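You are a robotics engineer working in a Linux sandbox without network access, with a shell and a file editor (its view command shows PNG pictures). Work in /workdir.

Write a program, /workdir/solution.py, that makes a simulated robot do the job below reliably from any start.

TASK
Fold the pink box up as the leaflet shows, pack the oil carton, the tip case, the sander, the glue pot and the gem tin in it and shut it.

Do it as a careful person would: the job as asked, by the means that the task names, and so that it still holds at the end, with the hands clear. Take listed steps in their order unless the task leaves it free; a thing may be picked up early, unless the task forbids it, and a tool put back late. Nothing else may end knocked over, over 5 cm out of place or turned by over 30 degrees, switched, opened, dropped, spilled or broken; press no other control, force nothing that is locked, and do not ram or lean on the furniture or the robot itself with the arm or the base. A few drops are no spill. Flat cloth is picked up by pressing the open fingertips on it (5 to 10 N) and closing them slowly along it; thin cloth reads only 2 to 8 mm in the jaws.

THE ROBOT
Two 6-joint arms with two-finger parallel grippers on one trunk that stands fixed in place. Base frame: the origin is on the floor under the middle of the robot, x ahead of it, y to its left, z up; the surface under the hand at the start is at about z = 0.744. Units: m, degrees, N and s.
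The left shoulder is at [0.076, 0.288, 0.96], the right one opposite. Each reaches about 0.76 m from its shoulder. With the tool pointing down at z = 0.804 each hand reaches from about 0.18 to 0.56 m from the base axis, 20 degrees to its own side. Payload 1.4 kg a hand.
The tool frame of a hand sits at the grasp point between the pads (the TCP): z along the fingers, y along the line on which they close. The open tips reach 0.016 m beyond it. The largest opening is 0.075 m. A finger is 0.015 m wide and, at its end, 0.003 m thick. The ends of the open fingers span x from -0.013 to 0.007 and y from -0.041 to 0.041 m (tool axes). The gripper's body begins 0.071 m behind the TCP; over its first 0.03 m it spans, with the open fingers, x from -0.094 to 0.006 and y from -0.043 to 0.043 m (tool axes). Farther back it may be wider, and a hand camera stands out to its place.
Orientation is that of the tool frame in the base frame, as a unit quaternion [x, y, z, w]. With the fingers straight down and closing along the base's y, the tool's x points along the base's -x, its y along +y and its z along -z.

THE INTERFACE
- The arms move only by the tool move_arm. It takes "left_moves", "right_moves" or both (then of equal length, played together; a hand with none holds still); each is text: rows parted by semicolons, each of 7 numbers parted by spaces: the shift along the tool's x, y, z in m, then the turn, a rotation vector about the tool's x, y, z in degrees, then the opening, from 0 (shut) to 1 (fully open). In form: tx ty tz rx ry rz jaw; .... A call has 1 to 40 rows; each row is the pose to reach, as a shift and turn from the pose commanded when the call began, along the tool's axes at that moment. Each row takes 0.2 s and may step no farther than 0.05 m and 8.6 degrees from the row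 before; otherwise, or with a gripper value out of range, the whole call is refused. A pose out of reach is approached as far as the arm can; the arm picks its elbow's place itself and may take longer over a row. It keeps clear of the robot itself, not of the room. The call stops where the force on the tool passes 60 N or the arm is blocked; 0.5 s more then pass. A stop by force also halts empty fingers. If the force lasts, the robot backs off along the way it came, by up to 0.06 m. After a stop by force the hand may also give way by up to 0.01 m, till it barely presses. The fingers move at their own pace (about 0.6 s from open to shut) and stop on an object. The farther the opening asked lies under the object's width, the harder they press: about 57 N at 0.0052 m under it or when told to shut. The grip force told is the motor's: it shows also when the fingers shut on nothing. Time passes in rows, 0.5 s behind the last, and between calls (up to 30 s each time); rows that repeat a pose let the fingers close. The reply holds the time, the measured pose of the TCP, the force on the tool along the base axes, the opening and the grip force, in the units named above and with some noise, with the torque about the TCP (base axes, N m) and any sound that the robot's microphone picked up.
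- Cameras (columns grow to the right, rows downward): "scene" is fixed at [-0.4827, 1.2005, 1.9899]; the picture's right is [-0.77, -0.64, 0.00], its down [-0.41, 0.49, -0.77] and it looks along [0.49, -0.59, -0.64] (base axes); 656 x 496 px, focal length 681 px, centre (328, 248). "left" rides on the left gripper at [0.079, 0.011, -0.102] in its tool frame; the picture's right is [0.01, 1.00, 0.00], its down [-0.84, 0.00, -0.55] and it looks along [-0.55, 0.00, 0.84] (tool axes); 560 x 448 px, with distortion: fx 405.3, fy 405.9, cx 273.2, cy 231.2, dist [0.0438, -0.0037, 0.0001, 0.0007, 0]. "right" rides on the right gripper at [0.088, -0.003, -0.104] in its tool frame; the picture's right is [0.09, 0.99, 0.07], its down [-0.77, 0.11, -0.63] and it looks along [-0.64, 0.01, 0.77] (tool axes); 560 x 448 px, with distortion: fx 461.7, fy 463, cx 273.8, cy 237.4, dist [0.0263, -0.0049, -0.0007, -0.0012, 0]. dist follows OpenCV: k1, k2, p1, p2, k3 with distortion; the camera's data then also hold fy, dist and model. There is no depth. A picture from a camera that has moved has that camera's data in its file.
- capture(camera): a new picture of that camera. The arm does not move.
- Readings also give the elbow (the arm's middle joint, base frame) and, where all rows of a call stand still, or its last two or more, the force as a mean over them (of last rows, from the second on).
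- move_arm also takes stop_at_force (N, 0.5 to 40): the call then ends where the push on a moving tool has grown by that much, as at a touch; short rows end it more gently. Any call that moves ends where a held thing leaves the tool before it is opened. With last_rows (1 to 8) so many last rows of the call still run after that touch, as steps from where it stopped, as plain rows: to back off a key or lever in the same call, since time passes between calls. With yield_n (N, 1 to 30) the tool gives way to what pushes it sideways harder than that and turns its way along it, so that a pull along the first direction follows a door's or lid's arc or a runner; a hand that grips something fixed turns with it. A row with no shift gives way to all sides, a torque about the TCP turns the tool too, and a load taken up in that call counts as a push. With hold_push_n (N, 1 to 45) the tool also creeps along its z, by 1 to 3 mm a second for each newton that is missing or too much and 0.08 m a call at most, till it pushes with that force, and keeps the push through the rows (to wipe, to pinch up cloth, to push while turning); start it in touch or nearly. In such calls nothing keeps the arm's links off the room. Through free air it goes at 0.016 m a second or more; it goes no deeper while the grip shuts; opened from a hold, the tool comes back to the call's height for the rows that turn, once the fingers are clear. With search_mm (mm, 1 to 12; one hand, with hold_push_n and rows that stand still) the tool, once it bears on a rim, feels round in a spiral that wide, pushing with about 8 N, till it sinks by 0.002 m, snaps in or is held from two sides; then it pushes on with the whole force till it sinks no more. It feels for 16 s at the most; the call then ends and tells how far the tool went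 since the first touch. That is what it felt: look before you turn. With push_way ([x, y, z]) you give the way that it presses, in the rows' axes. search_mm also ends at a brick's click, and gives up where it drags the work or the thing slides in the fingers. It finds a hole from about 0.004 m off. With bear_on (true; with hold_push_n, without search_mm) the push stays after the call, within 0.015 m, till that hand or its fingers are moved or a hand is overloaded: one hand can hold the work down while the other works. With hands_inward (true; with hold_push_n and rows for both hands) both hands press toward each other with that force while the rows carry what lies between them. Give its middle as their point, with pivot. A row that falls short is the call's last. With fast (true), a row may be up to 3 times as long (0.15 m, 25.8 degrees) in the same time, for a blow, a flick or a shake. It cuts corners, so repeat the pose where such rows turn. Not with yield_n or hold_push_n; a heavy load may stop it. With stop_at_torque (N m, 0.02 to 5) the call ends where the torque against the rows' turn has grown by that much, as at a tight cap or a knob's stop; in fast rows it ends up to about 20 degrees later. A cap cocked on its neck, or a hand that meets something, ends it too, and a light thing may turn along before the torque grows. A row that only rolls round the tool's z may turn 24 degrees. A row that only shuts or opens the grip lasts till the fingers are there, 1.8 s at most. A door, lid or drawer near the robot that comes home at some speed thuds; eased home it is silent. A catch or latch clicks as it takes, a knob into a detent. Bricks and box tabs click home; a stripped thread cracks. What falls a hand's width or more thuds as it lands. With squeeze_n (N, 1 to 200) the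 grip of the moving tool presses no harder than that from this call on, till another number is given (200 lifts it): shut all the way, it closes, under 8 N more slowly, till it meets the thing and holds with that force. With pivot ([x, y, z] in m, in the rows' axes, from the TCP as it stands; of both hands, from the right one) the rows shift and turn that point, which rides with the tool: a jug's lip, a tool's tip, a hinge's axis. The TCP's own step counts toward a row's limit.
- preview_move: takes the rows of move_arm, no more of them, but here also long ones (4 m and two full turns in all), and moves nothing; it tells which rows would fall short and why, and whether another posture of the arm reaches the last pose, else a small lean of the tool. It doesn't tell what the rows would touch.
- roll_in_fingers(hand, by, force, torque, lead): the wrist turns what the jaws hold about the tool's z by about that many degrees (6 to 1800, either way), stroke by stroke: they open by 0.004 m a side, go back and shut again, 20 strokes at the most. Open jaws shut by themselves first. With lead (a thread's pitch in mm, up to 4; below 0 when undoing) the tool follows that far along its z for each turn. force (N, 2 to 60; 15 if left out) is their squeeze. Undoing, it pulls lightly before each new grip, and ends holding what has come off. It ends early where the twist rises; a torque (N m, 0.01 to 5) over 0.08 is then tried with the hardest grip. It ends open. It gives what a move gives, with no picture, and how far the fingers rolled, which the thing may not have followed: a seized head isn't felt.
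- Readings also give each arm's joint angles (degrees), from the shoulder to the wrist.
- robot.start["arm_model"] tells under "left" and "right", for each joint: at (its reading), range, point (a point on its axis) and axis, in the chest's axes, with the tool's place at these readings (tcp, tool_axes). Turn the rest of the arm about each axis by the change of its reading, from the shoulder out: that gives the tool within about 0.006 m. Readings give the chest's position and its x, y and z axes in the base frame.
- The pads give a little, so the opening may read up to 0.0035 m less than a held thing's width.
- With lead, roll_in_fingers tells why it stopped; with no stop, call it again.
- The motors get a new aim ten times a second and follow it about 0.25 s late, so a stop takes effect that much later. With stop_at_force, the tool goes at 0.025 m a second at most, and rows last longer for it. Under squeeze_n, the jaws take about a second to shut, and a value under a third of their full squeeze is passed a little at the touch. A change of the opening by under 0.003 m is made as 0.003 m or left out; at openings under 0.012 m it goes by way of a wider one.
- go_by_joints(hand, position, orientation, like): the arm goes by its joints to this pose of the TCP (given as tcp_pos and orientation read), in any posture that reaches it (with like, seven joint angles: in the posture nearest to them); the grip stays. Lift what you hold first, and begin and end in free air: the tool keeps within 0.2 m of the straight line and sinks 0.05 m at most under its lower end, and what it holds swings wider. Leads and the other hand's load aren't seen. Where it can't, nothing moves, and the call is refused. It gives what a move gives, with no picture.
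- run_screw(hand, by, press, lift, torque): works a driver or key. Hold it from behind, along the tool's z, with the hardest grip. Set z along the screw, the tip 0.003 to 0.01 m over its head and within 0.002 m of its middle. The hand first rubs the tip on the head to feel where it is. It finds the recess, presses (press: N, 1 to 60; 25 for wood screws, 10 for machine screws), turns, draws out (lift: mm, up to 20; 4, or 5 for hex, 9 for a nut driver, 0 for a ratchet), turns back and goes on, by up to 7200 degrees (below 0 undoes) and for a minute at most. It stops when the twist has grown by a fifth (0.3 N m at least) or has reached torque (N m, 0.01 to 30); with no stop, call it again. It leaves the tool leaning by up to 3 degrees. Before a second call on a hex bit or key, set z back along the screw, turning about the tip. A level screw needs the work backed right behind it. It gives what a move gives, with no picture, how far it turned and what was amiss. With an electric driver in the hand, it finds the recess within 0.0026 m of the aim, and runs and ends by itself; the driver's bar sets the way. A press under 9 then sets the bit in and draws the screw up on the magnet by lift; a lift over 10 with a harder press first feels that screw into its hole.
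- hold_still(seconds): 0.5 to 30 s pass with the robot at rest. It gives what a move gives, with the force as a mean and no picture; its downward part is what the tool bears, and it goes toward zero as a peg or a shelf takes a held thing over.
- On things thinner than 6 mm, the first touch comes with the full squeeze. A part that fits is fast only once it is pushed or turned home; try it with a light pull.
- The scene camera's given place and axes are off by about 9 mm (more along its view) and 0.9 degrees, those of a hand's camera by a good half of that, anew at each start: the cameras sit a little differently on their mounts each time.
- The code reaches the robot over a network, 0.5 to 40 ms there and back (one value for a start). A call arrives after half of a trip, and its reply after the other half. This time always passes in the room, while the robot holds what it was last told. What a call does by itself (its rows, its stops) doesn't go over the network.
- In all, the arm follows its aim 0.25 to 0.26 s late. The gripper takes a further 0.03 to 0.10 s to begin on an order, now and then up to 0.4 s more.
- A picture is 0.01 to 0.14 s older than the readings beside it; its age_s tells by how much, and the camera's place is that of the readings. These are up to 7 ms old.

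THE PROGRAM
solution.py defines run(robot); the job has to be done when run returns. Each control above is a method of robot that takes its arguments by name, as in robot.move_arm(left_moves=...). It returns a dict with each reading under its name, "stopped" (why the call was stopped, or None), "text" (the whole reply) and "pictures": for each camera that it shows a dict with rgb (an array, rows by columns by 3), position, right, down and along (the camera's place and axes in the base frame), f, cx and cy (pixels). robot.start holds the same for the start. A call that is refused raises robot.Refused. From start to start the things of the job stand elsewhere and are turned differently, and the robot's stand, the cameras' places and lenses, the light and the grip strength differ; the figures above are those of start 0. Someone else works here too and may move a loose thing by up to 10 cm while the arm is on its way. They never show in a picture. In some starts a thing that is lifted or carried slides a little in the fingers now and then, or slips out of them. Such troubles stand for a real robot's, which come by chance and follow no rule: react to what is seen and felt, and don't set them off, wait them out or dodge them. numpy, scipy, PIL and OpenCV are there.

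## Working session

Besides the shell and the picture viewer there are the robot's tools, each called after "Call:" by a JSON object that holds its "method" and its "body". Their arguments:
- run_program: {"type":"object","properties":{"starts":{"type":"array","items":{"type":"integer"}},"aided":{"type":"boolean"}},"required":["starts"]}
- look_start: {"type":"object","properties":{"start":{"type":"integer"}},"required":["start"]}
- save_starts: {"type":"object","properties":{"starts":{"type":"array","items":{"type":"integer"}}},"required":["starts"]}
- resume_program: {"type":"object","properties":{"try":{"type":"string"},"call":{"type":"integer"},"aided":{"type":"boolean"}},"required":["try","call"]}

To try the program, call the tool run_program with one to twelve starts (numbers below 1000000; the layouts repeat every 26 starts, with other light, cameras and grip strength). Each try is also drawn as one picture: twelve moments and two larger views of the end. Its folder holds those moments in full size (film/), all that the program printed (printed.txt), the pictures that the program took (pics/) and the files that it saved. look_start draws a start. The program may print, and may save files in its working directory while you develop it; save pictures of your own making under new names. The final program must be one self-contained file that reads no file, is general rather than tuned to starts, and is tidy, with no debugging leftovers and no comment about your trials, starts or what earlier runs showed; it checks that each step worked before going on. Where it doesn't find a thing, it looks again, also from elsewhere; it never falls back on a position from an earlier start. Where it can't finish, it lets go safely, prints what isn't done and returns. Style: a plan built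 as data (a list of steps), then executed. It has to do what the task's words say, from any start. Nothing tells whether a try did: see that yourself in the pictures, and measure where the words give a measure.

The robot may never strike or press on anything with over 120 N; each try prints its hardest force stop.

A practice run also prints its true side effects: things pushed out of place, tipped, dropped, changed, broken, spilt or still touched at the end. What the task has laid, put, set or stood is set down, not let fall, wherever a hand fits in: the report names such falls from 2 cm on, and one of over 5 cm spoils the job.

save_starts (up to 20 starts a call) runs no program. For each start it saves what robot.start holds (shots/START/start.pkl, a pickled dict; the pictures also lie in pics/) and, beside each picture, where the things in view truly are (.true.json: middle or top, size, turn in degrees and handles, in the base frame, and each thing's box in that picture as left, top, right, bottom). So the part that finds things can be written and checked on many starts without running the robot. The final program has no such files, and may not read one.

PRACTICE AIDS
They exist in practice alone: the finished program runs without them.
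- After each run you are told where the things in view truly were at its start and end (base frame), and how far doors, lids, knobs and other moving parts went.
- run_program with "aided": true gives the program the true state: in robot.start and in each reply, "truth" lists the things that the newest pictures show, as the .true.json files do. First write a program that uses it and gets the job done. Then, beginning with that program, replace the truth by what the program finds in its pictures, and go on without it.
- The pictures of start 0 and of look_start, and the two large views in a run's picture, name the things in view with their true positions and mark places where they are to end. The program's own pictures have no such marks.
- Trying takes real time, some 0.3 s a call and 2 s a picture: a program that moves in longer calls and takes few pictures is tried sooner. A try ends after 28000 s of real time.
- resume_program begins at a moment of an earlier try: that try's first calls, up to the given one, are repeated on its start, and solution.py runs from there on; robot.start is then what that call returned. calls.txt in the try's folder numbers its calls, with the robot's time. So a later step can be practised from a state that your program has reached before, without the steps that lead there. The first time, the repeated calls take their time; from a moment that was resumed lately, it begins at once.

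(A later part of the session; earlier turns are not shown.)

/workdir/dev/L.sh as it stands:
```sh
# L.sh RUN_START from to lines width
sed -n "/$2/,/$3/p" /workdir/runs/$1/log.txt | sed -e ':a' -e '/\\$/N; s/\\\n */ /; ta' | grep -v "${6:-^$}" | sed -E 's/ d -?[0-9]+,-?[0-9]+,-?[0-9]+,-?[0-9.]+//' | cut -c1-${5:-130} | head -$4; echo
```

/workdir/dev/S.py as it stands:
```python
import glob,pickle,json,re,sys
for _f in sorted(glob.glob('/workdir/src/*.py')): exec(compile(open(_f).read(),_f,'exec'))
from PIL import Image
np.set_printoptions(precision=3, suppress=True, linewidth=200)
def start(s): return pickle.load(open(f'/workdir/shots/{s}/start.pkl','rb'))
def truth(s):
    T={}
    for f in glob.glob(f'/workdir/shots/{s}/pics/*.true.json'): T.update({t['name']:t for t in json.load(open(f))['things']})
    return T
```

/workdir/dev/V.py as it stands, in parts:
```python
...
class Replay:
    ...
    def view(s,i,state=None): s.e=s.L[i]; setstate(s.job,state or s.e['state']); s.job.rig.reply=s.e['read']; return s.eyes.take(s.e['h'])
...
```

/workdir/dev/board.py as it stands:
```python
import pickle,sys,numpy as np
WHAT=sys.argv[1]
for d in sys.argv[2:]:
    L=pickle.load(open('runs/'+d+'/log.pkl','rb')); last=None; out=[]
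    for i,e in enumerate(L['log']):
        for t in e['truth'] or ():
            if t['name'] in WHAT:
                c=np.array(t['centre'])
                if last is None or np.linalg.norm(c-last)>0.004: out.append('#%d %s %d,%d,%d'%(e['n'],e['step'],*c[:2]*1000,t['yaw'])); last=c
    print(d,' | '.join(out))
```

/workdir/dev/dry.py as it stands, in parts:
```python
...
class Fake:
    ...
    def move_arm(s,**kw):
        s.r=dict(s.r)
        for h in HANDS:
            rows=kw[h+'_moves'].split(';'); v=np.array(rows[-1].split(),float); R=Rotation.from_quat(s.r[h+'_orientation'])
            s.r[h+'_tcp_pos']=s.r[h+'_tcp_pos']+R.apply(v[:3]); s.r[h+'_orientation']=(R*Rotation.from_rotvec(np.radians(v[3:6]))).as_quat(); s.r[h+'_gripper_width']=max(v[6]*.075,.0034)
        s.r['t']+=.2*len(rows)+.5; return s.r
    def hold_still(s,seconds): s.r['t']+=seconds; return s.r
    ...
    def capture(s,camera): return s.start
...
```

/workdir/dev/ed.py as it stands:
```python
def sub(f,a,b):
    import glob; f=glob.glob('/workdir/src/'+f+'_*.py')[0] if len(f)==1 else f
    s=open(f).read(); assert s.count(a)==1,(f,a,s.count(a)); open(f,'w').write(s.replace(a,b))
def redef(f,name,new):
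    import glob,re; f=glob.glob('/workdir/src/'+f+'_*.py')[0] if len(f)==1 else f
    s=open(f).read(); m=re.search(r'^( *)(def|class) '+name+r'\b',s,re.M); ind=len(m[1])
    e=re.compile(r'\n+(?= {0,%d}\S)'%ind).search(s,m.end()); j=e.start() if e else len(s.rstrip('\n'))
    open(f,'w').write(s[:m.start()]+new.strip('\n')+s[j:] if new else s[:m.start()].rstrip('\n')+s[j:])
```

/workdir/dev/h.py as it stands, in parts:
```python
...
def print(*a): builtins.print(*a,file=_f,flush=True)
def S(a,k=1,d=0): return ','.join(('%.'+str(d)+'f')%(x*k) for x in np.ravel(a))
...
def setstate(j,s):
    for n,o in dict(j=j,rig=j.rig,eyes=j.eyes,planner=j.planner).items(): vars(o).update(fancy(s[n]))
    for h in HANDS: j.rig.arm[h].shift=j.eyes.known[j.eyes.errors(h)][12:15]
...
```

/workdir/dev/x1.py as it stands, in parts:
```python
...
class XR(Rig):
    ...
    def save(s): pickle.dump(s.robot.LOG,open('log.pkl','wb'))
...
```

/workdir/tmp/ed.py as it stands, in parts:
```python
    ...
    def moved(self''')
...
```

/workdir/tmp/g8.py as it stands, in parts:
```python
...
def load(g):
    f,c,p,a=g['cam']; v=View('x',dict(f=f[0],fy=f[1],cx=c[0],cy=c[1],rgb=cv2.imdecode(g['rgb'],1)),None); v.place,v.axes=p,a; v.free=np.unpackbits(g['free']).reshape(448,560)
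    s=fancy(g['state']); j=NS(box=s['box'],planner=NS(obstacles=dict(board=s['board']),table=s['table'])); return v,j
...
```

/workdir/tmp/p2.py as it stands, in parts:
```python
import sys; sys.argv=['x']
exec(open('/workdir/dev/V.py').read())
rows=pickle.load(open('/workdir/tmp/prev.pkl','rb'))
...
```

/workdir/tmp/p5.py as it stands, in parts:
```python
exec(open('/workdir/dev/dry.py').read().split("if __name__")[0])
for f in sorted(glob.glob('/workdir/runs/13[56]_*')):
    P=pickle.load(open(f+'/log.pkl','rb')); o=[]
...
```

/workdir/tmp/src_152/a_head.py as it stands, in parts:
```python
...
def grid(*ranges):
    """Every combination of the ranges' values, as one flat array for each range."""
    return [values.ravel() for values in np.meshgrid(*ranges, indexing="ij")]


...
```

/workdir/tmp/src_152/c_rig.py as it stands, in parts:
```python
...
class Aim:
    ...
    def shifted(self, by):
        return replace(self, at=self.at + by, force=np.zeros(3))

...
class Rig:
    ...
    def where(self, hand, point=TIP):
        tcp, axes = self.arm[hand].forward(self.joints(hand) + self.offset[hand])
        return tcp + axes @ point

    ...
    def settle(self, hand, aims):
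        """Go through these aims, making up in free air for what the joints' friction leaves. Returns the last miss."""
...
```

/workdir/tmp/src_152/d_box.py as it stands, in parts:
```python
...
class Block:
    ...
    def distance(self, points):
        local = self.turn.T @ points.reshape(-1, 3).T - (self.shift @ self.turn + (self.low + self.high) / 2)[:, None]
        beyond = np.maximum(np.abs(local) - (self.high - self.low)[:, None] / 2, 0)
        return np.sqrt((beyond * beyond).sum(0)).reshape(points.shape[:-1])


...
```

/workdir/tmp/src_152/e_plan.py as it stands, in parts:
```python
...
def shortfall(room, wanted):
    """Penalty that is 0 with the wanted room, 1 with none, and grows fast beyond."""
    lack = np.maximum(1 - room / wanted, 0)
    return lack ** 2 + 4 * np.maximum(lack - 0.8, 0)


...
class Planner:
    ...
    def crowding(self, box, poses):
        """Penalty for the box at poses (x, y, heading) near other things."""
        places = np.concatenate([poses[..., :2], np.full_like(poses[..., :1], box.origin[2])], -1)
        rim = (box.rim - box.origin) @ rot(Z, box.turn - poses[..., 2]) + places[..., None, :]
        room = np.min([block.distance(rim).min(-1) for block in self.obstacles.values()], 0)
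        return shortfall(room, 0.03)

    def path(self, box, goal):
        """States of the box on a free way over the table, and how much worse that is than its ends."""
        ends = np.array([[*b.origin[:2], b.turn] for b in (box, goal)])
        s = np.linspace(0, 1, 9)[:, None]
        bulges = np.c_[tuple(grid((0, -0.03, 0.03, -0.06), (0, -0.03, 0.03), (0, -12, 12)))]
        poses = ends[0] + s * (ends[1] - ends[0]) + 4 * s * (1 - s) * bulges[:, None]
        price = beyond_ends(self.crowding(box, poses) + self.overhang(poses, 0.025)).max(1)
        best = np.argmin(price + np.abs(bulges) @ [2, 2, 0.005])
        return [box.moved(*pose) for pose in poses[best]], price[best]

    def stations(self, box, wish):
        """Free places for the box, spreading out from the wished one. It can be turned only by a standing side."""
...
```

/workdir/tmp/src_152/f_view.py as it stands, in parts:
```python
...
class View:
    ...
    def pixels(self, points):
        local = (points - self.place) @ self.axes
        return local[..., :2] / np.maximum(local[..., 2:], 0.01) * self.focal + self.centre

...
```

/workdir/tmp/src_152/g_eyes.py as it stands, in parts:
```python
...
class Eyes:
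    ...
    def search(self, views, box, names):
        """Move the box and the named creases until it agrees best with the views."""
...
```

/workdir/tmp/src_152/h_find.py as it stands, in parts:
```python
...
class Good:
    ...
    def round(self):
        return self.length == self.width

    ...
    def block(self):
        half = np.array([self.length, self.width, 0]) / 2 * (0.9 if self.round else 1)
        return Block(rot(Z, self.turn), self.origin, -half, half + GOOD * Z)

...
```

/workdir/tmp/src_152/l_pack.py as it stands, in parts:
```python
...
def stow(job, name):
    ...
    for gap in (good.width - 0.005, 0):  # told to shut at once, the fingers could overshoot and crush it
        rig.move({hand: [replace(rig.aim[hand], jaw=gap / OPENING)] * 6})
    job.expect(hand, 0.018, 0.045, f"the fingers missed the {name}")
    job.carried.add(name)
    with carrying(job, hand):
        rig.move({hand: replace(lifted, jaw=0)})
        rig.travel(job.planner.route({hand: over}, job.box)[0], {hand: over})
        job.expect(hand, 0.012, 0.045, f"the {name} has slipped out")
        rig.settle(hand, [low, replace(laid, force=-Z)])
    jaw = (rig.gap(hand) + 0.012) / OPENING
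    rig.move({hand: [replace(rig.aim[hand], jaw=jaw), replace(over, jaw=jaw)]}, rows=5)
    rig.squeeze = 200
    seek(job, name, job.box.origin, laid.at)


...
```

```bash
cd /workdir && sed -n '/def settle/,/^    def [a-z_]*(self.*/p' src/c_rig.py | head -24; python3 dev/mk.py 152_start100:1040 '' | cut -c1-600; python3 - <<'E'
import pickle,numpy as np
L=pickle.load(open('runs/152_start97/log.pkl','rb'))
for i,e in enumerate(L['log']):
    if e['h']=='scene' and e['step']!='blank':
        b=e['state']['j']['box'][2]; k=(round(b['origin'][0]*25),round(b['origin'][1]*25),round(b['turn']/15))
        if k!=globals().get('o'): print(i,e['n'],np.round(b['origin'][:2]*1000),round(b['turn']),end=' | '); o=k
b=L['log'][100]['state']['planner']['obstacles']['board'][2]; print(b)
E
cat dev/V.py | head -20
```

```text
    def settle(self, hand, aims):
        """Go through these aims, making up in free air for what the joints' friction leaves. Returns the last miss."""
        offset = np.zeros(3)
        for aim in aims:
            offset[2] = 0
            for _ in range(4):
                self.move({hand: replace(aim, at=aim.at + offset)}, 0.04, 3)
                miss = aim.at - self.where(hand, aim.point)
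                if aim.force.any() or abs(miss).max() < 0.0025:
                    break
                offset = np.clip(offset + 0.7 * miss, -0.008, 0.008)
        return miss

    def insist(self, hand, aims):
27 61 [416. 228.] -7 | 42 119 [360. 200.] 0 | 60 188 [400. 200.] -40 | 69 232 [460. 180.] -10 | 72 241 [461. 180.] -10 | 96 342 [400. 200.] -40 | 156 577 [380. 300.] -20 | 159 586 [382. 300.] -20 | 165 604 [382. 303.] -19 | 171 631 [440. 140.] 20 | 180 673 [400. 180.] 40 | 183 682 [398. 182.] 40 | 189 718 [500.  80.] -20 | 192 727 [499.  84.] -20 | 198 756 [380. 200.] -20 | 207 798 [440. 140.] 20 | 219 875 [300. 200.] 0 | 229 957 [460.  80.] 10 | 273 1192 [380. 220.] 20 | 282 1231 [360. 180.] 80 | 285 1269 [359. 186.] 80 | 294 1299 [440. 160.] 20 | 303 1343 [320. 200.] 70 | {'turn': array([[-0.15643447, -0.98768834,  0.        ],
       [ 0.98768834, -0.15643447,  0.        ],
       [ 0.        ,  0.        ,  1.        ]]), 'shift': array([ 0.322    , -0.096    ,  0.7459776]), 'low': array([-0.161, -0.061, -0.   ]), 'high': array([0.161, 0.061, 0.024])}
exec(open('/workdir/dev/S.py').read()); import time,os
_h=open('/workdir/dev/h.py').read(); exec(_h[_h.index('def S('):_h.index('class Spy')])
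class Replay:
    def __init__(s,run):
        run=glob.glob('/workdir/runs/'+run)[0]; P=pickle.load(open(run+'/log.pkl','rb')); s.L,s.start,s.states=P['log'],P['start'],P['states']; s.job=Job(s); s.eyes=s.job.eyes
        s.files={c:sorted((f for f in glob.glob(run+'/pics/*_%s.png'%c) if '/000_' not in f),key=lambda f:int(os.path.basename(f).split('_')[0])) for c in Eyes.CAMERAS}
        for c in Eyes.CAMERAS:
            E=[e for e in s.L if e['h']==c]
            for e,f in zip(E[::-1],s.files[c][::-1]) if len(s.files[c])>=len(E) else zip(E,s.files[c]): e['file']=f
    def capture(s,camera): return {'pictures':{camera:{**s.e['pic'],'rgb':np.array(Image.open(s.e['file']).convert('RGB'))}}}
    def view(s,i,state=None): s.e=s.L[i]; setstate(s.job,state or s.e['state']); s.job.rig.reply=s.e['read']; return s.eyes.take(s.e['h'])
    def after(s,i): return s.states.get(s.L[i-1]['n']) or (s.L[i]['state'] if i<len(s.L) else s.states[max(s.states)])
    def true(s,i):
        T={}
        for e in s.L[:i]: T.update({tname(t['name']):t for t in e['truth'] or []})
        return T
def overlay(v,box):
    im=v.rgb.copy(); im[v.free==0]=im[v.free==0]//2+np.array([0,40,0],np.uint8)
    for n,flat,nr in v.edges(box):
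        at=v.pixels(box.place(n,flat)); m=v.nearest_edge(at,nr,3)[0, 49, 70, 94, 110, 135, 164, 183, 204, 222, 246, 294, 323, 344, 362, 382, 404, 424, 442, 460, 486, 515, 563, 585, 627, 655, 675, 693, 711, 731, 755, 775, 793, 811, 831, 849, 1033, 1060, 1167, 1196, 1216, 1243]
```

```bash
cd /workdir && tail -2 runs/152_start100/calls.txt; cat dev/mk.py | head -30; sed -n 1020,1040p runs/152_start100/calls.txt | tr '\n' ';'; python3 dev/V.py 152_start97 4 0.5 27 42 69 156 171 189 198 219
```

```text
1235 1590.1 s capture
1236 1590.2 s capture
"""python3 dev/mk.py [RUN:CALL] ['python settings' | file.py]..."""
import sys,glob,pickle,zlib,base64,re,os
os.chdir('/workdir'); s=''.join(open(f).read() for f in sorted(glob.glob('src/*.py')))
if sys.argv[1:]!=['final']:
    s+=open('dev/h.py').read()
    for a in sys.argv[1:]:
        if re.fullmatch(r'\w+:\d+',a):
            r,n=a.split(':'); L=pickle.load(open('runs/%s/log.pkl'%r,'rb'))
            if int(n) not in L['states']: sys.exit(str(list(L['states'])))
            s+='D.state=%r\n'%base64.b85encode(zlib.compress(pickle.dumps((int(n),L['states'][int(n)],L['start']))))
        else: s+=(open(a).read() if a.endswith('.py') else a)+'\n'
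open('solution.py','w').write(s); compile(s,'solution.py','exec')
1020 1280.2 s move_arm;1021 1280.6 s preview_move;1022 1280.7 s preview_move;1023 1283.1 s move_arm;1024 1283.2 s capture;1025 1283.2 s capture;1026 1283.3 s capture;1027 1284.5 s preview_move;1028 1284.6 s preview_move;1029 1285.5 s preview_move;1030 1285.6 s preview_move;1031 1292.7 s move_arm;1032 1292.8 s capture;1033 1292.8 s capture;1034 1292.9 s capture;1035 1293.0 s capture;1036 1295.0 s move_arm;1037 1296.2 s move_arm;1038 1297.3 s move_arm;1039 1298.5 s move_arm;1040 1301.5 s move_arm;
```

View /workdir/tmp/a.png

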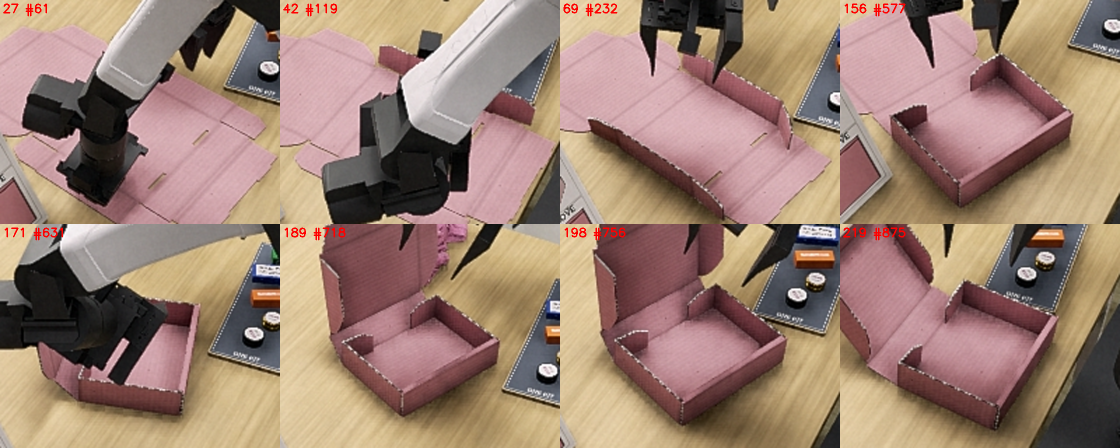

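```bash
cd /workdir && cat > dev/board2.py <<'E'
import sys; a=sys.argv[1:]; sys.argv=sys.argv[:1]
src=open('/workdir/dev/V.py').read(); exec(src[:src.index('def overlay')])
for run in a:
    R=Replay(run); ref=None; out=[]; last=np.zeros(2)
    for i,e in enumerate(R.L):
        if e['h']!='scene' or 'board' not in e['state']['planner']['obstacles']: continue
        im=np.array(Image.open(e['file']).convert('RGB'))
        if ref is None:
            v=R.view(i); b=R.job.planner.obstacles['board']
            px=v.pixels(np.array([b.shift+b.turn@(x,y,0) for x in (-.16,.16) for y in (-.06,.06)])); lo=np.maximum(px.min(0).astype(int),0); hi=px.max(0).astype(int)
            ref=np.array(Image.open(R.L[0]['file']).convert('RGB'))[lo[1]:hi[1],lo[0]:hi[0]]
        m=cv2.matchTemplate(im,ref,cv2.TM_CCOEFF_NORMED); d=np.array(np.unravel_index(m.argmax(),m.shape))[::-1]-lo
        if m.max()>0.6:
            if abs(d-last).max()>1: out.append('%s..#%d(v%d) %s px%d,%d'%(prev,e['n'],i,e['step'],*d)); last=d
            prev=e['n']
    print(run,' | '.join(out))
E
python3 dev/board2.py 152_start97 152_start94; grep -E 'look|glance' runs/152_start97/log.txt | sed -n '1,12p' | cut -c1-100
```

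```text
152_start97 
152_start94 
  look v25 0.81 (416,228,-7) d -13,-5,-3,-0.4 
  glance v28 0.84 (416,229,-7) d -13,-4,-2,-0.3 
  glance v31 0.82 (416,227,-7) d -13,-6,-2,-0.4 RS=24/24
  look v34 0.79 (416,228,-7) d -13,-5,-2,-0.5 
  glance v37 0.86 (416,228,-7) d -13,-5,-1,-0.2 
  look v40 0.87 (416,229,-7) d -13,-4,-1,-0.2 RS=84/84 RFE=-6/-6 RBE=-6/-6
  look v43 0.91 (364,198,-0) d -12,-5,-1,0.5 
  glance v46 0.72 (364,198,-0) d -12,-5,-1,0.7 
  glance v49 0.66 (364,198,-0) d -12,-5,-1,0.9 LS=23/24
  look v52 0.81 (364,198,-1) d -12,-5,-1,0.5 RS=81/84
  glance v55 0.70 (364,200,0) d -12,-3,-1,1.2 
  look v58 0.91 (364,199,-1) d -12,-5,-1,0.4 LS=84/84 LFE=-6/-6 LBE=-6/-6
```

```bash
cd /workdir && cat > dev/board2.py <<'E'
import sys; a=sys.argv[1:]; sys.argv=sys.argv[:1]
src=open('/workdir/dev/V.py').read(); exec(src[:src.index('def overlay')])
R=Replay(a[0]); T=[]
for i in map(int,a[1:]):
    v=R.view(i); b=R.job.planner.obstacles['board']; im=v.rgb.copy()
    px=v.pixels(np.array([b.shift+b.turn@(x,y,0) for x,y in ((-.16,-.06),(-.16,.06),(.16,.06),(.16,-.06))]))
    if not T: c=px.mean(0).astype(int)
    cv2.polylines(im,[px.astype(np.int32)],True,(0,255,0)); im=im[c[1]-70:c[1]+90,c[0]-110:c[0]+70].copy(); cv2.putText(im,'#%d'%R.e['n'],(2,12),0,.4,(255,0,0)); T.append(im)
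T+=[T[0]*0]*(-len(T)%6)
Image.fromarray(np.vstack([np.hstack(T[k:k+6]) for k in range(0,len(T),6)])).save('/workdir/tmp/a.png')
E
python3 dev/board2.py 152_start97 27 39 42 60 69 96 156 171 180 189 198 219
```

```text
(no output)
```

View /workdir/tmp/a.png

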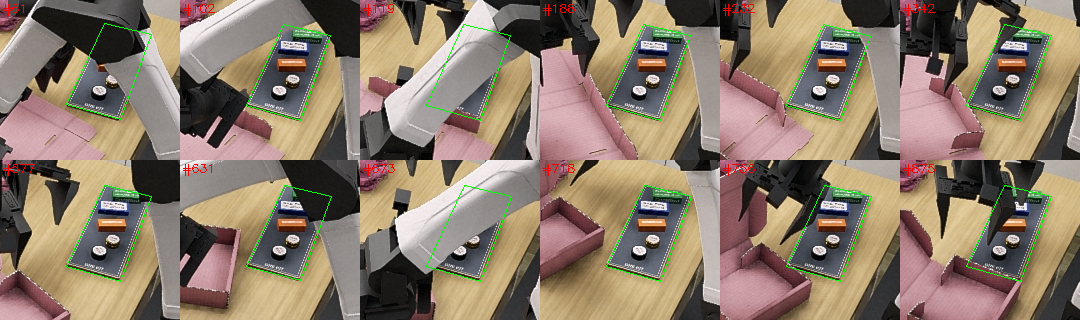

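```bash
cd /workdir && sed -n '/^class Block/,/^class Good/p' src/d_box.py | sed -n '1,18p'; grep -n -A8 'def rim' src/d_box.py; grep -n 'crowding' src/*.py | cut -c1-140
```

```text
class Block:
    """A cuboid, given by a frame and two opposite corners in it."""

    turn: np.ndarray
    shift: np.ndarray
    low: np.ndarray
    high: np.ndarray

    def distance(self, points):
        local = self.turn.T @ points.reshape(-1, 3).T - (self.shift @ self.turn + (self.low + self.high) / 2)[:, None]
        beyond = np.maximum(np.abs(local) - (self.high - self.low)[:, None] / 2, 0)
        return np.sqrt((beyond * beyond).sum(0)).reshape(points.shape[:-1])


@dataclass
class Box:
    """Where the box lies (middle of its floor, heading of the lid) and how far each crease is folded."""

130:    def rim(self):
131-        """Points along all its edges."""
132-        return np.vstack([self.place(name, panel.border[0][::3]) for name, panel in PANELS.items()])
133-
134-    def place(self, name, flat):
135-        turn, shift = self.frame(name)
136-        return np.asarray(flat) @ turn.T + shift
137-
138-    def slab(self, name):
src/e_plan.py:101:    def crowding(self, box, poses):
src/e_plan.py:114:        price = beyond_ends(self.crowding(box, poses) + self.overhang(poses, 0.025)).max(1)
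src/e_plan.py:122:        bad, scale = self.crowding(box, poses) + self.overhang(poses), np.array([0.04, 0.07, 20])
src/j_job.py:86:        least, goal = choice[0] + self.planner.overhang(here) + min(self.planner.crowding(self.box, here), 1) - 0.5, None
```

```bash
cd /workdir && python3 - <<'E'
import sys; sys.path.insert(0,'dev')
from ed import *
sub('e','''        room = np.min([block.distance(rim).min(-1) for block in self.obstacles.values()], 0)
        return shortfall(room, 0.03)''','''        room = np.min([block.distance(rim) for block in self.obstacles.values()], 0)
        return shortfall(room.min(-1), 0.03) + 0.5 * (room < 0.003).sum(-1)''')
sub('e','''        s = np.linspace(0, 1, 9)[:, None]
        bulges = np.c_[tuple(grid((0, -0.03, 0.03, -0.06), (0, -0.03, 0.03), (0, -12, 12)))]''','''        s = np.linspace(0, 1, 9)[:, None]
        bulges = np.c_[tuple(grid((0, -0.03, 0.03, -0.06, 0.06), (0, -0.03, 0.03, 0.06), (0, -12, 12)))]''')
E
cat > tmp/p7.py <<'E'
import sys
src=open('/workdir/dev/V.py').read(); exec(src[:src.index('def overlay')])
for run in sorted(glob.glob('/workdir/runs/152_*')):
    R=Replay(os.path.basename(run)); import re
    t=open(run+'/log.txt').read(); out=[]
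    for m in re.finditer(r'#(\d+)\n  shift to (\d+),(\d+) (-?\d+)',t):
        n,x,y,h=map(int,m.groups()); k=max(k for k in R.states if k<=n); setstate(R.job,R.states[k]); j=R.job
        p=j.planner.path(j.box,j.box.moved(x/1000,y/1000,h))[1]
        if p>0.4: out.append('#%d %.1f'%(n,p))
    print(run[-8:],out)
E
python3 tmp/p7.py; (timeout 550 python3 dev/dry.py 19 | tail -12 | cut -c1-200)
```

```text
start100 []
start101 []
start102 []
_start55 []
_start60 []
_start62 []
_start70 []
_start85 []
_start91 []
_start94 []
_start97 []
_start98 ['#96 3.8']
19 |LSARS r0.1 l0.1 l0.0 r0.3 |RFE [40,20,-40 l0.0] r0.6 [46,18,-10 l0.1] r0.5 |RBE l0.3 [40,20,0 l0.0] l0.9 |LFE l0.1 [46,18,-10 l0.0] l0.3 |LBE l0.1 l0.4 |FW l0.3 [50,12,10 l0.1] r0.3 |BW [38,30,-20
```

```bash
cd /workdir && bash dev/L.sh 152_start97 '== tip case' '== sander' 12 150; cat > tmp/p8.py <<'E'
import sys
src=open('/workdir/dev/V.py').read(); exec(src[:src.index('def overlay')])
for run,n,goal in (('152_start97',906,(.46,.08,10)),('152_start98',96,None)):
    R=Replay(run); import re
    if not goal: m=re.search(r'#96\n  shift to (\d+),(\d+) (-?\d+)',open('/workdir/runs/'+run+'/log.txt').read()); goal=np.array(m.groups(),float)/[1000,1000,1]
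    setstate(R.job,R.states[n]); j=R.job
    path,p=j.planner.path(j.box,j.box.moved(*goal)); print(run,p,goal)
    for b in path: print(S(b.origin[:2],1000),'%.0f'%b.turn,{k:int(1000*o.distance(b.rim).min()) for k,o in j.planner.obstacles.items() if o.distance(b.rim).min()<0.03})
    print(j.planner.obstacles['board'].shift,j.planner.obstacles['board'].high,j.box.origin)
E
python3 tmp/p8.py
```

```text
== tip case #906 t1179 cpu154
 > stow #906
  shift to 460,80 10
  look v230 0.84 (461,87,10) LID=34/?
  .stand right -,1.6,-,2.5,-,-,-,1.6,-,-,1.1,0.9,0.0,1.1,-,1.1,0.0,1.7,1.4,1.7,1.4 rej32 27s
  glance v233 0.83 (461,88,10) LBE=96/96 LID=37/?
  sight v234 gem -12,-7,0 tip -17,-5,0 san -13,-5,0
tip case: the tip case is not where it was
  glance v237 0.83 (461,87,10) 
  look v240 0.85 (461,87,10) RBE=92/92 BW=14/? LID=32/?
 > stow #992
  .stand right -,2.5,-,-,-,-,-,5.2,-,-,-,2.3,-,-,-,-,-,-,-,-,-,-,-,4.5 rej0 3s

152_start97 0.0 (0.46, 0.08, 10)
302,202 0 {}
348,213 1 {}
387,216 3 {}
418,212 4 {}
441,201 5 {}
457,182 6 {}
466,155 8 {}
467,121 9 {}
460,80 10 {'board': 26}
[ 0.322 -0.096  0.746] [0.161 0.061 0.007] [0.302 0.202 0.75 ]
152_start98 3.764467489280337 [  0.38   0.08 -10.  ]
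432,93 83 {'board': 17, 'leaflet': 8, "leaflet's foot": 8}
400,91 72 {'board': 6, 'leaflet': 2, "leaflet's foot": 1}
374,89 60 {'board': 10, 'leaflet': 0, "leaflet's foot": 0}
356,88 48 {'board': 10, 'leaflet': 0, "leaflet's foot": 0}
346,86 37 {'leaflet': 0, "leaflet's foot": 0}
343,85 25 {'leaflet': 0, "leaflet's foot": 0}
348,83 13 {'leaflet': 0, "leaflet's foot": 0}
360,82 2 {'leaflet': 4, "leaflet's foot": 3}
380,80 -10 {}
[ 0.426 -0.26   0.739] [0.151 0.061 0.024] [0.432 0.093 0.741]
```

```bash
cd /workdir && python3 dev/board.py leaflet 152_start98 152_start91 152_start102 136_start72 | cut -c1-300; sed -n '/^def find_leaflet/,/^def /p' src/h_find.py | tail -12; cat >> tmp/p8.py <<'E'
for b in path:
    o=j.planner.obstacles["leaflet's foot"]; l=(b.rim-o.shift)@o.turn-(o.low+o.high)/2; d=((o.high-o.low)/2-abs(l))
    print((d.min(1)>0).sum(), int(1000*np.where(d.min(1)>0,d[:,:2].min(1),0).max()),end=' | ')
print(j.planner.edge)
E
python3 tmp/p8.py | tail -1; (timeout 550 python3 dev/dry.py 20 13 24 | cut -c1-330)
```

```text
152_start98 #454 back wall 733,435,-77
152_start91 
152_start102 
136_start72 #492 back wall 712,428,-83
        return np.c_[tuple(grid(*zip(block.low, block.high)))] @ block.turn.T + self.origin


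BOARD, GOOD = 0.007, 0.017  # heights of the board and of the goods
CUBOIDS = {  # length, width, and how strongly a pixel's log colours show the thing's hue
    "oil carton": (0.070, 0.030, lambda r, g, b: np.minimum(1.4 * (g - r), 1.8 * (g - b))),
    "tip case": (0.068, 0.034, lambda r, g, b: np.minimum(b - g, 0.65 * (b - r))),
    "sander": (0.060, 0.025, lambda r, g, b: np.min([1.2 * (r - g), g - b, 0.38 * (r - b)], 0)),
}


def patches(image, levels):
0 0 | 0 0 | 1 4 | 3 12 | 3 12 | 3 8 | 2 10 | 0 0 | 0 0 | (np.float64(0.2200000000000001), np.float64(0.03999999999999987))
20 |LSARS l0.2 l1.0 [32,6,30 l0.3] r0.1 r0.0 |RFE r0.0 [44,4,0 l0.0] r0.5 |RBE r0.1 r0.3 |LFE l0.0 l0.5 |LBE l0.1 l0.1 |FW r0.2 r0.2 |BW [50,12,-20 l0.0] r1.8 r0.1 |LW [44,6,0 l0.2] l0.2 [36,10,20 r0.1] l0.2 |RW [38,8,-10 r0.1] r0.4 [36,10,-20 l0.2] r0.3 |F r0.5 |L [36,10,70 r0.4] r0.1 n174 cpu76 t749 mb264
13 |LSARS l0.6 [44,20,78 l0.1] l1.0 [38,16,0 l0.2] r0.7 r0.3 |RFE [46,12,0 l0.0] r0.1 r0.3 |RBE r0.3 [40,12,0 l0.0] r0.4 |LFE l0.0 [46,12,0 l0.0] l0.6 |LBE l0.1 l0.1 |FW r0.2 r0.2 |BW [40,28,-40 l0.0] r1.7 r0.8 |LW [40,12,0 l0.3] l0.4 [38,12,20 r0.1] l0.2 |RW [40,12,0 r0.1] r0.3 [38,14,-20 r0.2] r0.4 |F r0.5 |L [38,12,70 r0.3] r
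24 |LSARS l0.1 l0.2 [40,6,0 l0.1] r0.4 r0.7 |RFE r0.1 [44,6,0 l0.0] r0.5 |RBE r0.1 r0.3 |LFE l0.0 l0.5 |LBE l0.1 l0.1 |FW r0.2 r0.2 |BW [48,12,-20 l0.0] r1.8 r0.1 |LW [40,8,0 l0.2] l0.2 [40,8,20 r0.1] l0.3 |RW [40,8,-10 r0.1] r0.3 [40,8,-20 r0.2] r0.6 |F r0.7 |L [40,10,70 r0.3] r0.1 n154 cpu71 t781 mb268
```

```bash
cd /workdir && cat > tmp/p7.py <<'E'
import sys,re
src=open('/workdir/dev/V.py').read(); exec(src[:src.index('def overlay')])
for run in sorted(glob.glob('/workdir/runs/152_*')+glob.glob('/workdir/runs/13[56]_*')):
    R=Replay(os.path.basename(run))
    t=open(run+'/log.txt').read(); out=[]
    for m in re.finditer(r'> (\w+) #(\d+)\n  shift to (\d+),(\d+) (-?\d+)',t):
        n,x,y,h=map(int,m.groups()[1:]); k=max(k for k in R.states if k<=n); setstate(R.job,R.states[k]); j=R.job
        p=j.planner.path(j.box,j.box.moved(x/1000,y/1000,h))[1]
        if p>1.2:
            t0=time.time(); st=list(j.planner.stations(j.box,(0.37,0.07,0)))
            out.append('%s #%d %.1f n%d %.0fs'%(m[1],n,p,len(st),time.time()-t0)+' '.join('[%s,%d]'%(S(b.origin[:2],100),b.turn) for b in st[:8]))
    if out: print(run[-12:],out)
E
python3 tmp/p7.py; python3 - <<'E'
import sys; sys.path.insert(0,'dev')
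from ed import *
sub('e','grid((0, -0.03, 0.03, -0.06, 0.06), (0, -0.03, 0.03, 0.06), (0, -12, 12))','grid(np.linspace(-0.06, 0.06, 5), np.linspace(-0.03, 0.06, 7), range(-24, 25, 12))')
E
python3 tmp/p7.py
```

```text
/152_start98 ['catch_draft #96 3.8 n25 1s[34,6,10] [32,12,-20] [32,10,50] [32,10,0] [36,16,70] [32,6,30] [32,24,60] [40,12,80]']
/152_start98 ['catch_draft #96 2.8 n25 3s[34,6,10] [32,12,-20] [32,10,50] [32,10,0] [36,16,70] [32,6,30] [32,24,60] [40,12,80]']
```

```bash
cd /workdir && python3 - <<'E'
import sys; sys.path.insert(0,'dev')
from ed import *
sub('e','grid(np.linspace(-0.06, 0.06, 5), np.linspace(-0.03, 0.06, 7), range(-24, 25, 12))','grid((0, -0.03, 0.03, -0.06, 0.06), (0, -0.03, 0.03, 0.06), (0, -12, 12))')
E
cat > solution.py <<'E'
import numpy as np
def run(robot):
    f=open('log.txt','w')
    def show(r):
        print(r['t'],np.round(np.array(r['right_tcp_pos'])*1000,1),r['right_contact_force'],r['right_gripper_width'],r['right_grip_force'],[l[:60] for l in r.get('text','').split('\n') if 'heard' in l or 'stopped' in l],file=f,flush=True)
    def truth():
        for c in ('right','left','scene'):
            r=robot.capture(camera=c)
            for t in r['truth']:
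                if t['name'] in('oil carton','pink box'): print(c,{k:v for k,v in t.items() if k in('name','centre','size','yaw','tilt')},file=f,flush=True)
    show(robot.start); print(robot.start['right_orientation'],file=f); truth()
    for k in range(3): show(robot.hold_still(seconds=1))
    from scipy.spatial.transform import Rotation as R
    for k in range(14):
        d=R.from_quat(robot.start['right_orientation']).inv().apply([0,0,-0.0025])
        show(robot.move_arm(right_moves=';'.join(['%f %f %f 0 0 0 0'%tuple(d)]*2)))
    truth()
E
```

```text
(no output)
```

Call:
{"method": "resume_program", "body": {"try": "152_start100", "call": 1045, "aided": true}}

```text
start 100: the program ran to its end; ended at 1318 s after 23 calls; force stops 0; side effects: none; picture: runs/153_start100/film.png
truly, at the start (base frame, m): pink box middle [0.478, 0.217, 0.734], turned -90.0 degrees; oil carton middle [0.571, -0.018, 0.75], turned 103.0 degrees; pink box inside top [0.48, 0.217, 0.735], turned -90.0 degrees; tip case middle [0.633, -0.009, 0.749], turned -90.0 degrees; sander middle [0.498, -0.004, 0.75], turned -69.0 degrees; glue pot middle [0.382, 0.021, 0.75], turned 91.0 degrees; gem tin middle [0.436, -0.002, 0.749], turned -61.0 degrees; pink box inner wall middle [0.323, 0.216, 0.734], turned to 0.0 degrees (shut 90.0, open 0.0); pink box wall top middle [0.35, 0.216, 0.734], turned to -0.0 degrees (shut 90.0, open 0.0); pink box front wall middle [0.377, 0.217, 0.734], turned to -0.0 degrees (shut 90.0, open 0.0); pink box right front ear middle [0.376, 0.096, 0.734], turned to -0.0 degrees (shut 90.0, open 0.0); pink box left front ear middle [0.375, 0.337, 0.734], turned to -0.0 degrees (shut 90.0, open 0.0); pink box right side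 middle [0.478, 0.096, 0.734], turned to 0.0 degrees (shut 90.0, open 0.0); pink box left side middle [0.478, 0.337, 0.734], turned to 0.0 degrees (shut 90.0, open 0.0); kit goods board middle [0.516, -0.001, 0.737], turned -88.0 degrees; pink box back wall middle [0.579, 0.217, 0.734], turned to -0.0 degrees (shut 90.0, open 0.0)
truly, at the end (base frame, m): pink box middle [0.502, 0.206, 0.734], turned -84.0 degrees; oil carton middle [0.572, -0.019, 0.75], turned 103.0 degrees; tip case middle [0.633, -0.009, 0.749], turned -90.0 degrees; sander middle [0.498, -0.005, 0.75], turned -69.0 degrees; gem tin middle [0.434, -0.001, 0.749], turned -68.0 degrees; kit goods board middle [0.516, -0.002, 0.737], turned -88.0 degrees; pink box right lid wing middle [0.604, 0.119, 0.843], turned to 71.3 degrees (shut 90.0, open 0.0); pink box lid flap middle [0.599, 0.217, 0.927], turned to 33.8 degrees (shut 90.0, open 0.0); pink box right side middle [0.512, 0.11, 0.758], turned to 89.7 degrees (shut 90.0, open 0.0); pink box wall top middle [0.428, 0.198, 0.782], turned to 87.9 degrees (shut 90.0, open 0.0); pink box left lid wing middle [0.582, 0.308, 0.843], turned to 90.9 degrees (shut 90.0, open 0.0); pink box front wall middle [0.425, 0.198, 0.758], turned to 89.4 degrees (shut 90.0, open 0.0); pink box inner wall middle [0.432, 0.199, 0.758], turned to 91.2 degrees (shut 90.0, open 0.0); pink box right back ear middle [0.581, 0.145, 0.758], turned to 93.2 degrees (shut 90.0, open 0.0); pink box left side middle [0.491, 0.302, 0.758], turned to 90.1 degrees (shut 90.0, open 0.0); pink box lid middle [0.61, 0.219, 0.84], turned to 44.5 degrees (shut 90.0, open 0.0)
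truly, parts that move: pink box inner wall turns from 90 (shut) to 0 (open) degrees: 0 at the start, 0 to 120.9 on the way, 91.2 at the end; pink box wall top turns from 90 (shut) to 0 (open) degrees: -0 at the start, -0 to 97.7 on the way, 87.9 at the end; pink box front wall turns from 90 (shut) to 0 (open) degrees: -0 at the start, -0 to 91.2 on the way, 89.4 at the end; pink box right front ear turns from 90 (shut) to 0 (open) degrees: -0 at the start, -17.7 to 172 on the way, 89.6 at the end; pink box left front ear turns from 90 (shut) to 0 (open) degrees: -0 at the start, -25.3 to 172 on the way, 89.6 at the end; pink box right side turns from 90 (shut) to 0 (open) degrees: 0 at the start, 0 to 142.4 on the way, 89.7 at the end; pink box left side turns from 90 (shut) to 0 (open) degrees: 0 at the start, 0 to 145.2 on the way, 90.1 at the end; pink box back wall turns from 90 (shut) to 0 (open) degrees: -0 at the start, -0.8 to 64.3 on the way, 46 at the end
```

```bash
cd /workdir && cat runs/153_start100/log.txt | cut -c1-170; sed -n '/^class Rig/,/def settle/p' src/c_rig.py | sed -n '/def send\|def play\|def move/,$p' | head -75
```

```text
1299.4 [540.6 -67.3 926.5] [-1.1, -0.3, -1.5] 0.0 0.1 []
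[0.208, 0.958, 0.169, 0.106]
right {'name': 'pink box', 'centre': [0.502, 0.206, 0.734], 'size': [0.193, 0.153, 0.003], 'yaw': -84.0, 'tilt': 0}
right {'name': 'oil carton', 'centre': [0.572, -0.019, 0.75], 'size': [0.068, 0.029, 0.019], 'yaw': 103.0, 'tilt': 0}
left {'name': 'pink box', 'centre': [0.502, 0.206, 0.734], 'size': [0.193, 0.153, 0.003], 'yaw': -84.0, 'tilt': 0}
left {'name': 'oil carton', 'centre': [0.572, -0.019, 0.75], 'size': [0.068, 0.029, 0.019], 'yaw': 103.0, 'tilt': 0}
scene {'name': 'pink box', 'centre': [0.502, 0.206, 0.734], 'size': [0.193, 0.153, 0.003], 'yaw': -84.0, 'tilt': 0}
scene {'name': 'oil carton', 'centre': [0.572, -0.019, 0.75], 'size': [0.068, 0.029, 0.019], 'yaw': 103.0, 'tilt': 0}
1301.1 [540.6 -67.  926.4] [-2.4, -0.6, -2.0] 0.0 0.0 []
1302.6 [540.6 -67.  926.4] [-2.7, -0.3, -0.8] 0.0 0.0 []
1304.1 [540.6 -67.  926.4] [-2.2, -0.9, -1.7] 0.0 0.0 []
1305.3 [540.7 -67.4 926.4] [-3.2, -0.4, -0.3] 0.0 0.0 []
1306.2 [540.1 -68.2 922.1] [0.8, 0.2, 0.5] 0.0 0.1 []
1307.2 [539.6 -68.  918.6] [0.8, 0.6, 0.0] 0.0 0.1 []
1308.2 [539.6 -68.4 915. ] [1.8, 1.0, 1.5] 0.0 0.0 []
1309.1 [540.  -68.2 915. ] [0.5, -0.9, 0.8] 0.0 0.1 []
1310.0 [539.2 -68.5 910. ] [-8.3, -3.3, -2.7] 0.0 0.1 []
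1311.0 [540.3 -67.9 909.3] [1.7, 0.8, 0.9] 0.0 0.0 []
1311.9 [540.6 -68.1 907.7] [1.2, 0.3, -0.4] 0.0 0.1 []
1313.0 [539.3 -67.9 901.5] [-14.3, -4.2, -2.6] 0.0 0.1 []
1313.9 [540.8 -68.  902.3] [2.6, 1.5, 0.7] 0.0 0.0 []
1314.9 [541.  -68.  900.2] [1.1, 1.3, 0.1] 0.0 0.0 []
1315.8 [538.9 -68.6 894.2] [3.0, 1.8, 0.5] 0.0 0.1 []
1316.8 [539.9 -68.5 893.2] [2.6, 0.8, 1.1] 0.0 0.0 []
1317.7 [540.3 -68.4 891.4] [7.5, 2.5, 1.3] 0.0 0.1 []
right {'name': 'pink box', 'centre': [0.502, 0.206, 0.734], 'size': [0.193, 0.153, 0.003], 'yaw': -84.0, 'tilt': 0}
right {'name': 'oil carton', 'centre': [0.572, -0.019, 0.75], 'size': [0.068, 0.029, 0.019], 'yaw': 103.0, 'tilt': 0}
left {'name': 'pink box', 'centre': [0.502, 0.206, 0.734], 'size': [0.193, 0.153, 0.003], 'yaw': -84.0, 'tilt': 0}
left {'name': 'oil carton', 'centre': [0.572, -0.019, 0.75], 'size': [0.068, 0.029, 0.019], 'yaw': 103.0, 'tilt': 0}
scene {'name': 'pink box', 'centre': [0.502, 0.206, 0.734], 'size': [0.193, 0.153, 0.003], 'yaw': -84.0, 'tilt': 0}
scene {'name': 'oil carton', 'centre': [0.572, -0.019, 0.75], 'size': [0.068, 0.029, 0.019], 'yaw': 103.0, 'tilt': 0}
    def move(self, aims, speed=0.08, rows=1):
        """Take each hand through its aim or list of aims, in at least so many rows for each."""
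        ways = {h: a if isinstance(a, list) else [a] for h, a in aims.items()}
        poses = {h: [] for h in ways}
        for k in range(max(map(len, ways.values()))):
            ends = {h: way[min(k, len(way) - 1)] for h, way in ways.items()}
            need = [rows]
            for h, end in ends.items():
                now = self.aim[h].about(end.point)
                need += [np.linalg.norm(end.at - now.at) / (0.2 * speed),
                         np.degrees(np.linalg.norm(rotvec(now.axes.T @ end.axes))) / 7.5,
                         np.linalg.norm(end.force - now.force) / 5]
            for h, end in ends.items():
                poses[h] += self.course(h, self.aim[h], end, int(np.ceil(max(need))))
                self.aim[h] = end
        self.send(poses)

    def settle(self, hand, aims):
```

```bash
cd /workdir && cat runs/152_*/log.txt runs/13[56]_*/log.txt | sed -e ':a' -e '/\\$/N; s/\\\n */ /; ta' | grep -oP 'settle \S+ e \S+ +gap \S+ +gap \S+ +settle \S+ e \S+' | python3 -c "
import sys,collections
a=[l.split() for l in sys.stdin]; z=lambda s:int(s.split(',')[2])
print(len(a)); print('grasp',sorted(collections.Counter(z(l[3]) for l in a).items())); print('laid',sorted(collections.Counter(z(l[-1]) for l in a).items())); print('diff',sorted(collections.Counter(z(l[-1])-z(l[3]) for l in a).items()))"; grep -hE '^[a-z].*: ' runs/152_*/log.txt | sed -E 's/[0-9]+/N/g' | cut -c1-110 | sort | uniq -c | sort -rn; sed -n '/def allows/,/^    def [a-z_]*(self.*/p' src/c_rig.py; grep -c . runs/152_*/calls.txt | tr '\n' ' '
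```

```text
147
grasp [(-2, 15), (-1, 46), (0, 50), (1, 24), (2, 5), (3, 1), (4, 5), (5, 1)]
laid [(-3, 3), (-2, 11), (-1, 25), (0, 46), (1, 28), (2, 18), (3, 5), (4, 7), (5, 3), (7, 1)]
diff [(-7, 1), (-6, 3), (-5, 2), (-4, 1), (-3, 3), (-2, 4), (-1, 19), (0, 41), (1, 36), (2, 13), (3, 10), (4, 7), (5, 2), (6, 3), (7, 2)]
      3 right back ear: a pose was out of reach
      2 right front ear: a pose was out of reach
      1 tip case: the tip case is not where it was
      1 tip case: the tip case is not to be seen from close by
      1 sander: the sander is not where it was
      1 left wing: the hands find no room
      1 back wall: a pose was out of reach
    def allows(self, route, ways, spare=0.0):
        """Whether the robot's own check lets the arms take this route and then these ways, with room to spare to its body."""
        moves = {}
        for h, way in ways.items():
            q = [*route[np.unique(np.linspace(1, len(route) - 1, 40 - len(way)).astype(int)), HANDS.index(h)],
                 *(self.arm[h].led(replace(aim, at=aim.at - spare * X)) for aim in way)]
            moves[h + "_moves"] = self.spell(h, [(*self.commanded(h, row), way[0].jaw) for row in q])
        try:
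            return "fall short" not in self.robot.preview_move(**moves)["text"]
        except self.robot.Refused:
            return False

    def send(self, poses):
runs/152_start100/calls.txt:1236 runs/152_start101/calls.txt:905 runs/152_start102/calls.txt:1085 runs/152_start55/calls.txt:901 runs/152_start60/calls.txt:980 runs/152_start62/calls.txt:889 runs/152_start70/calls.txt:942 runs/152_start85/calls.txt:993 runs/152_start91/calls.txt:976 runs/152_start94/calls.txt:1038 runs/152_start97/calls.txt:1364 runs/152_start98/calls.txt:850 
```

```bash
cd /workdir && python3 - <<'E'
import sys; sys.path.insert(0,'dev')
from ed import *
sub('l','rig.settle(hand, [low, replace(laid, force=-Z)])','rig.settle(hand, [low, replace(laid.shifted(0.004 * Z), force=-Z)])  # a carton must not be pressed on the floor')
E
bash dev/L.sh 152_start97 '== lid' '== end' 30 140; for d in runs/152_*; do echo -n "$(basename $d | cut -c10-):$(grep -c '> tuck' $d/log.txt),$(sed -n '/== lid/,$p' $d/log.txt | grep -c '> lead') "; done; grep -h '!!' runs/152_*/log.txt | grep -v click | sed -E 's/[0-9]+/N/g' | cut -c1-90 | sort | uniq -c | sort -rn
```

```text
== lid #1172 t1438 cpu225
 > lead_lid #1172
  shift to 380,220 20
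  look v274 0.87 (383,222,20) 
  .stand left -,-,1.4,-,0.4,-,0.1,0.3,-,0.4,0.0,0.3,-,0.3,- rej0 5s
  glance v277 0.70 (383,222,21) LBE=93/? LID=29/32 RW=86/? FL=59/57
  look v280 0.87 (382,222,21) BW=18/? LID=32/35 RW=94/93 FL=66/64
 > tuck_draft #1212
  shift to 360,180 80
  look v283 0.84 (359,186,80) LBE=96/95 BW=14/15 LID=36/35 FL=63/64
  .stand right -,-,-,-,-,-,-,-,-,-,-,-,-,-,-,-,-,-,-,-,-,-,-,- rej1 8s
  !! 1236 the left forearm leant on something, up to 10 N
  !! 1237 the left forearm leant on something, up to 10 N
  look v286 0.70 (362,185,79) LBE=90/90 BW=50/? LID=61/55 LW=98/93 FL=92/31
  look v289 0.76 (362,186,79) RBE=87/? LID=58/55 LW=92/93 RW=89/92
  look v292 0.91 (361,185,80) LID=61/55 FL=30/31
 > lead_lid #1281
  shift to 440,160 20
  look v295 0.86 (439,161,21) LBE=88/? LID=58/55
  .stand left -,-,0.4,1.7,-,1.1,-,0.4,0.0,0.4,3.0,0.4,3.0 rej0 4s
  glance v298 0.86 (439,162,21) IW=90/98 LW=86/93
  look v301 0.88 (438,162,21) LBE=84/90 WT=90/81 BW=31/? LID=41/41 LW=94/93 RW=93/92 FL=64/63
 > tuck_draft #1323
  shift to 320,200 70
  look v304 0.93 (323,201,69) LBE=88/90
  .stand right -,-,-,1.9,-,1.2,-,-,-,-,-,-,-,-,-,-,-,-,0.3,0.4,-,0.3,0.1,- rej0 6s
  look v307 0.90 (325,199,69) LBE=85/89 BW=89/87 LID=90/92 FL=88/88
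== end #1369 t1900 cpu257

100:1,0 101:1,0 102:1,0 55:1,0 60:1,0 62:1,0 70:1,0 85:1,0 91:1,0 94:1,0 97:2,2 98:1,0      12   !! N the right forearm leant on something, up to N N
      7   !! N the left forearm leant on something, up to N N
      5   !! N right hand out of reach, approached as far as the arm can: row N (row N: the arm wo
      5   !! N left hand out of reach, approached as far as the arm can: row N (row N: the arm wou
      3   !! N stopped in row N (right hand): the held thing left the tool; the commanded pose is 
      1   !! N stopped in row N (left hand): the held thing left the tool; the commanded pose is n
      1   !! N heard: crack
```

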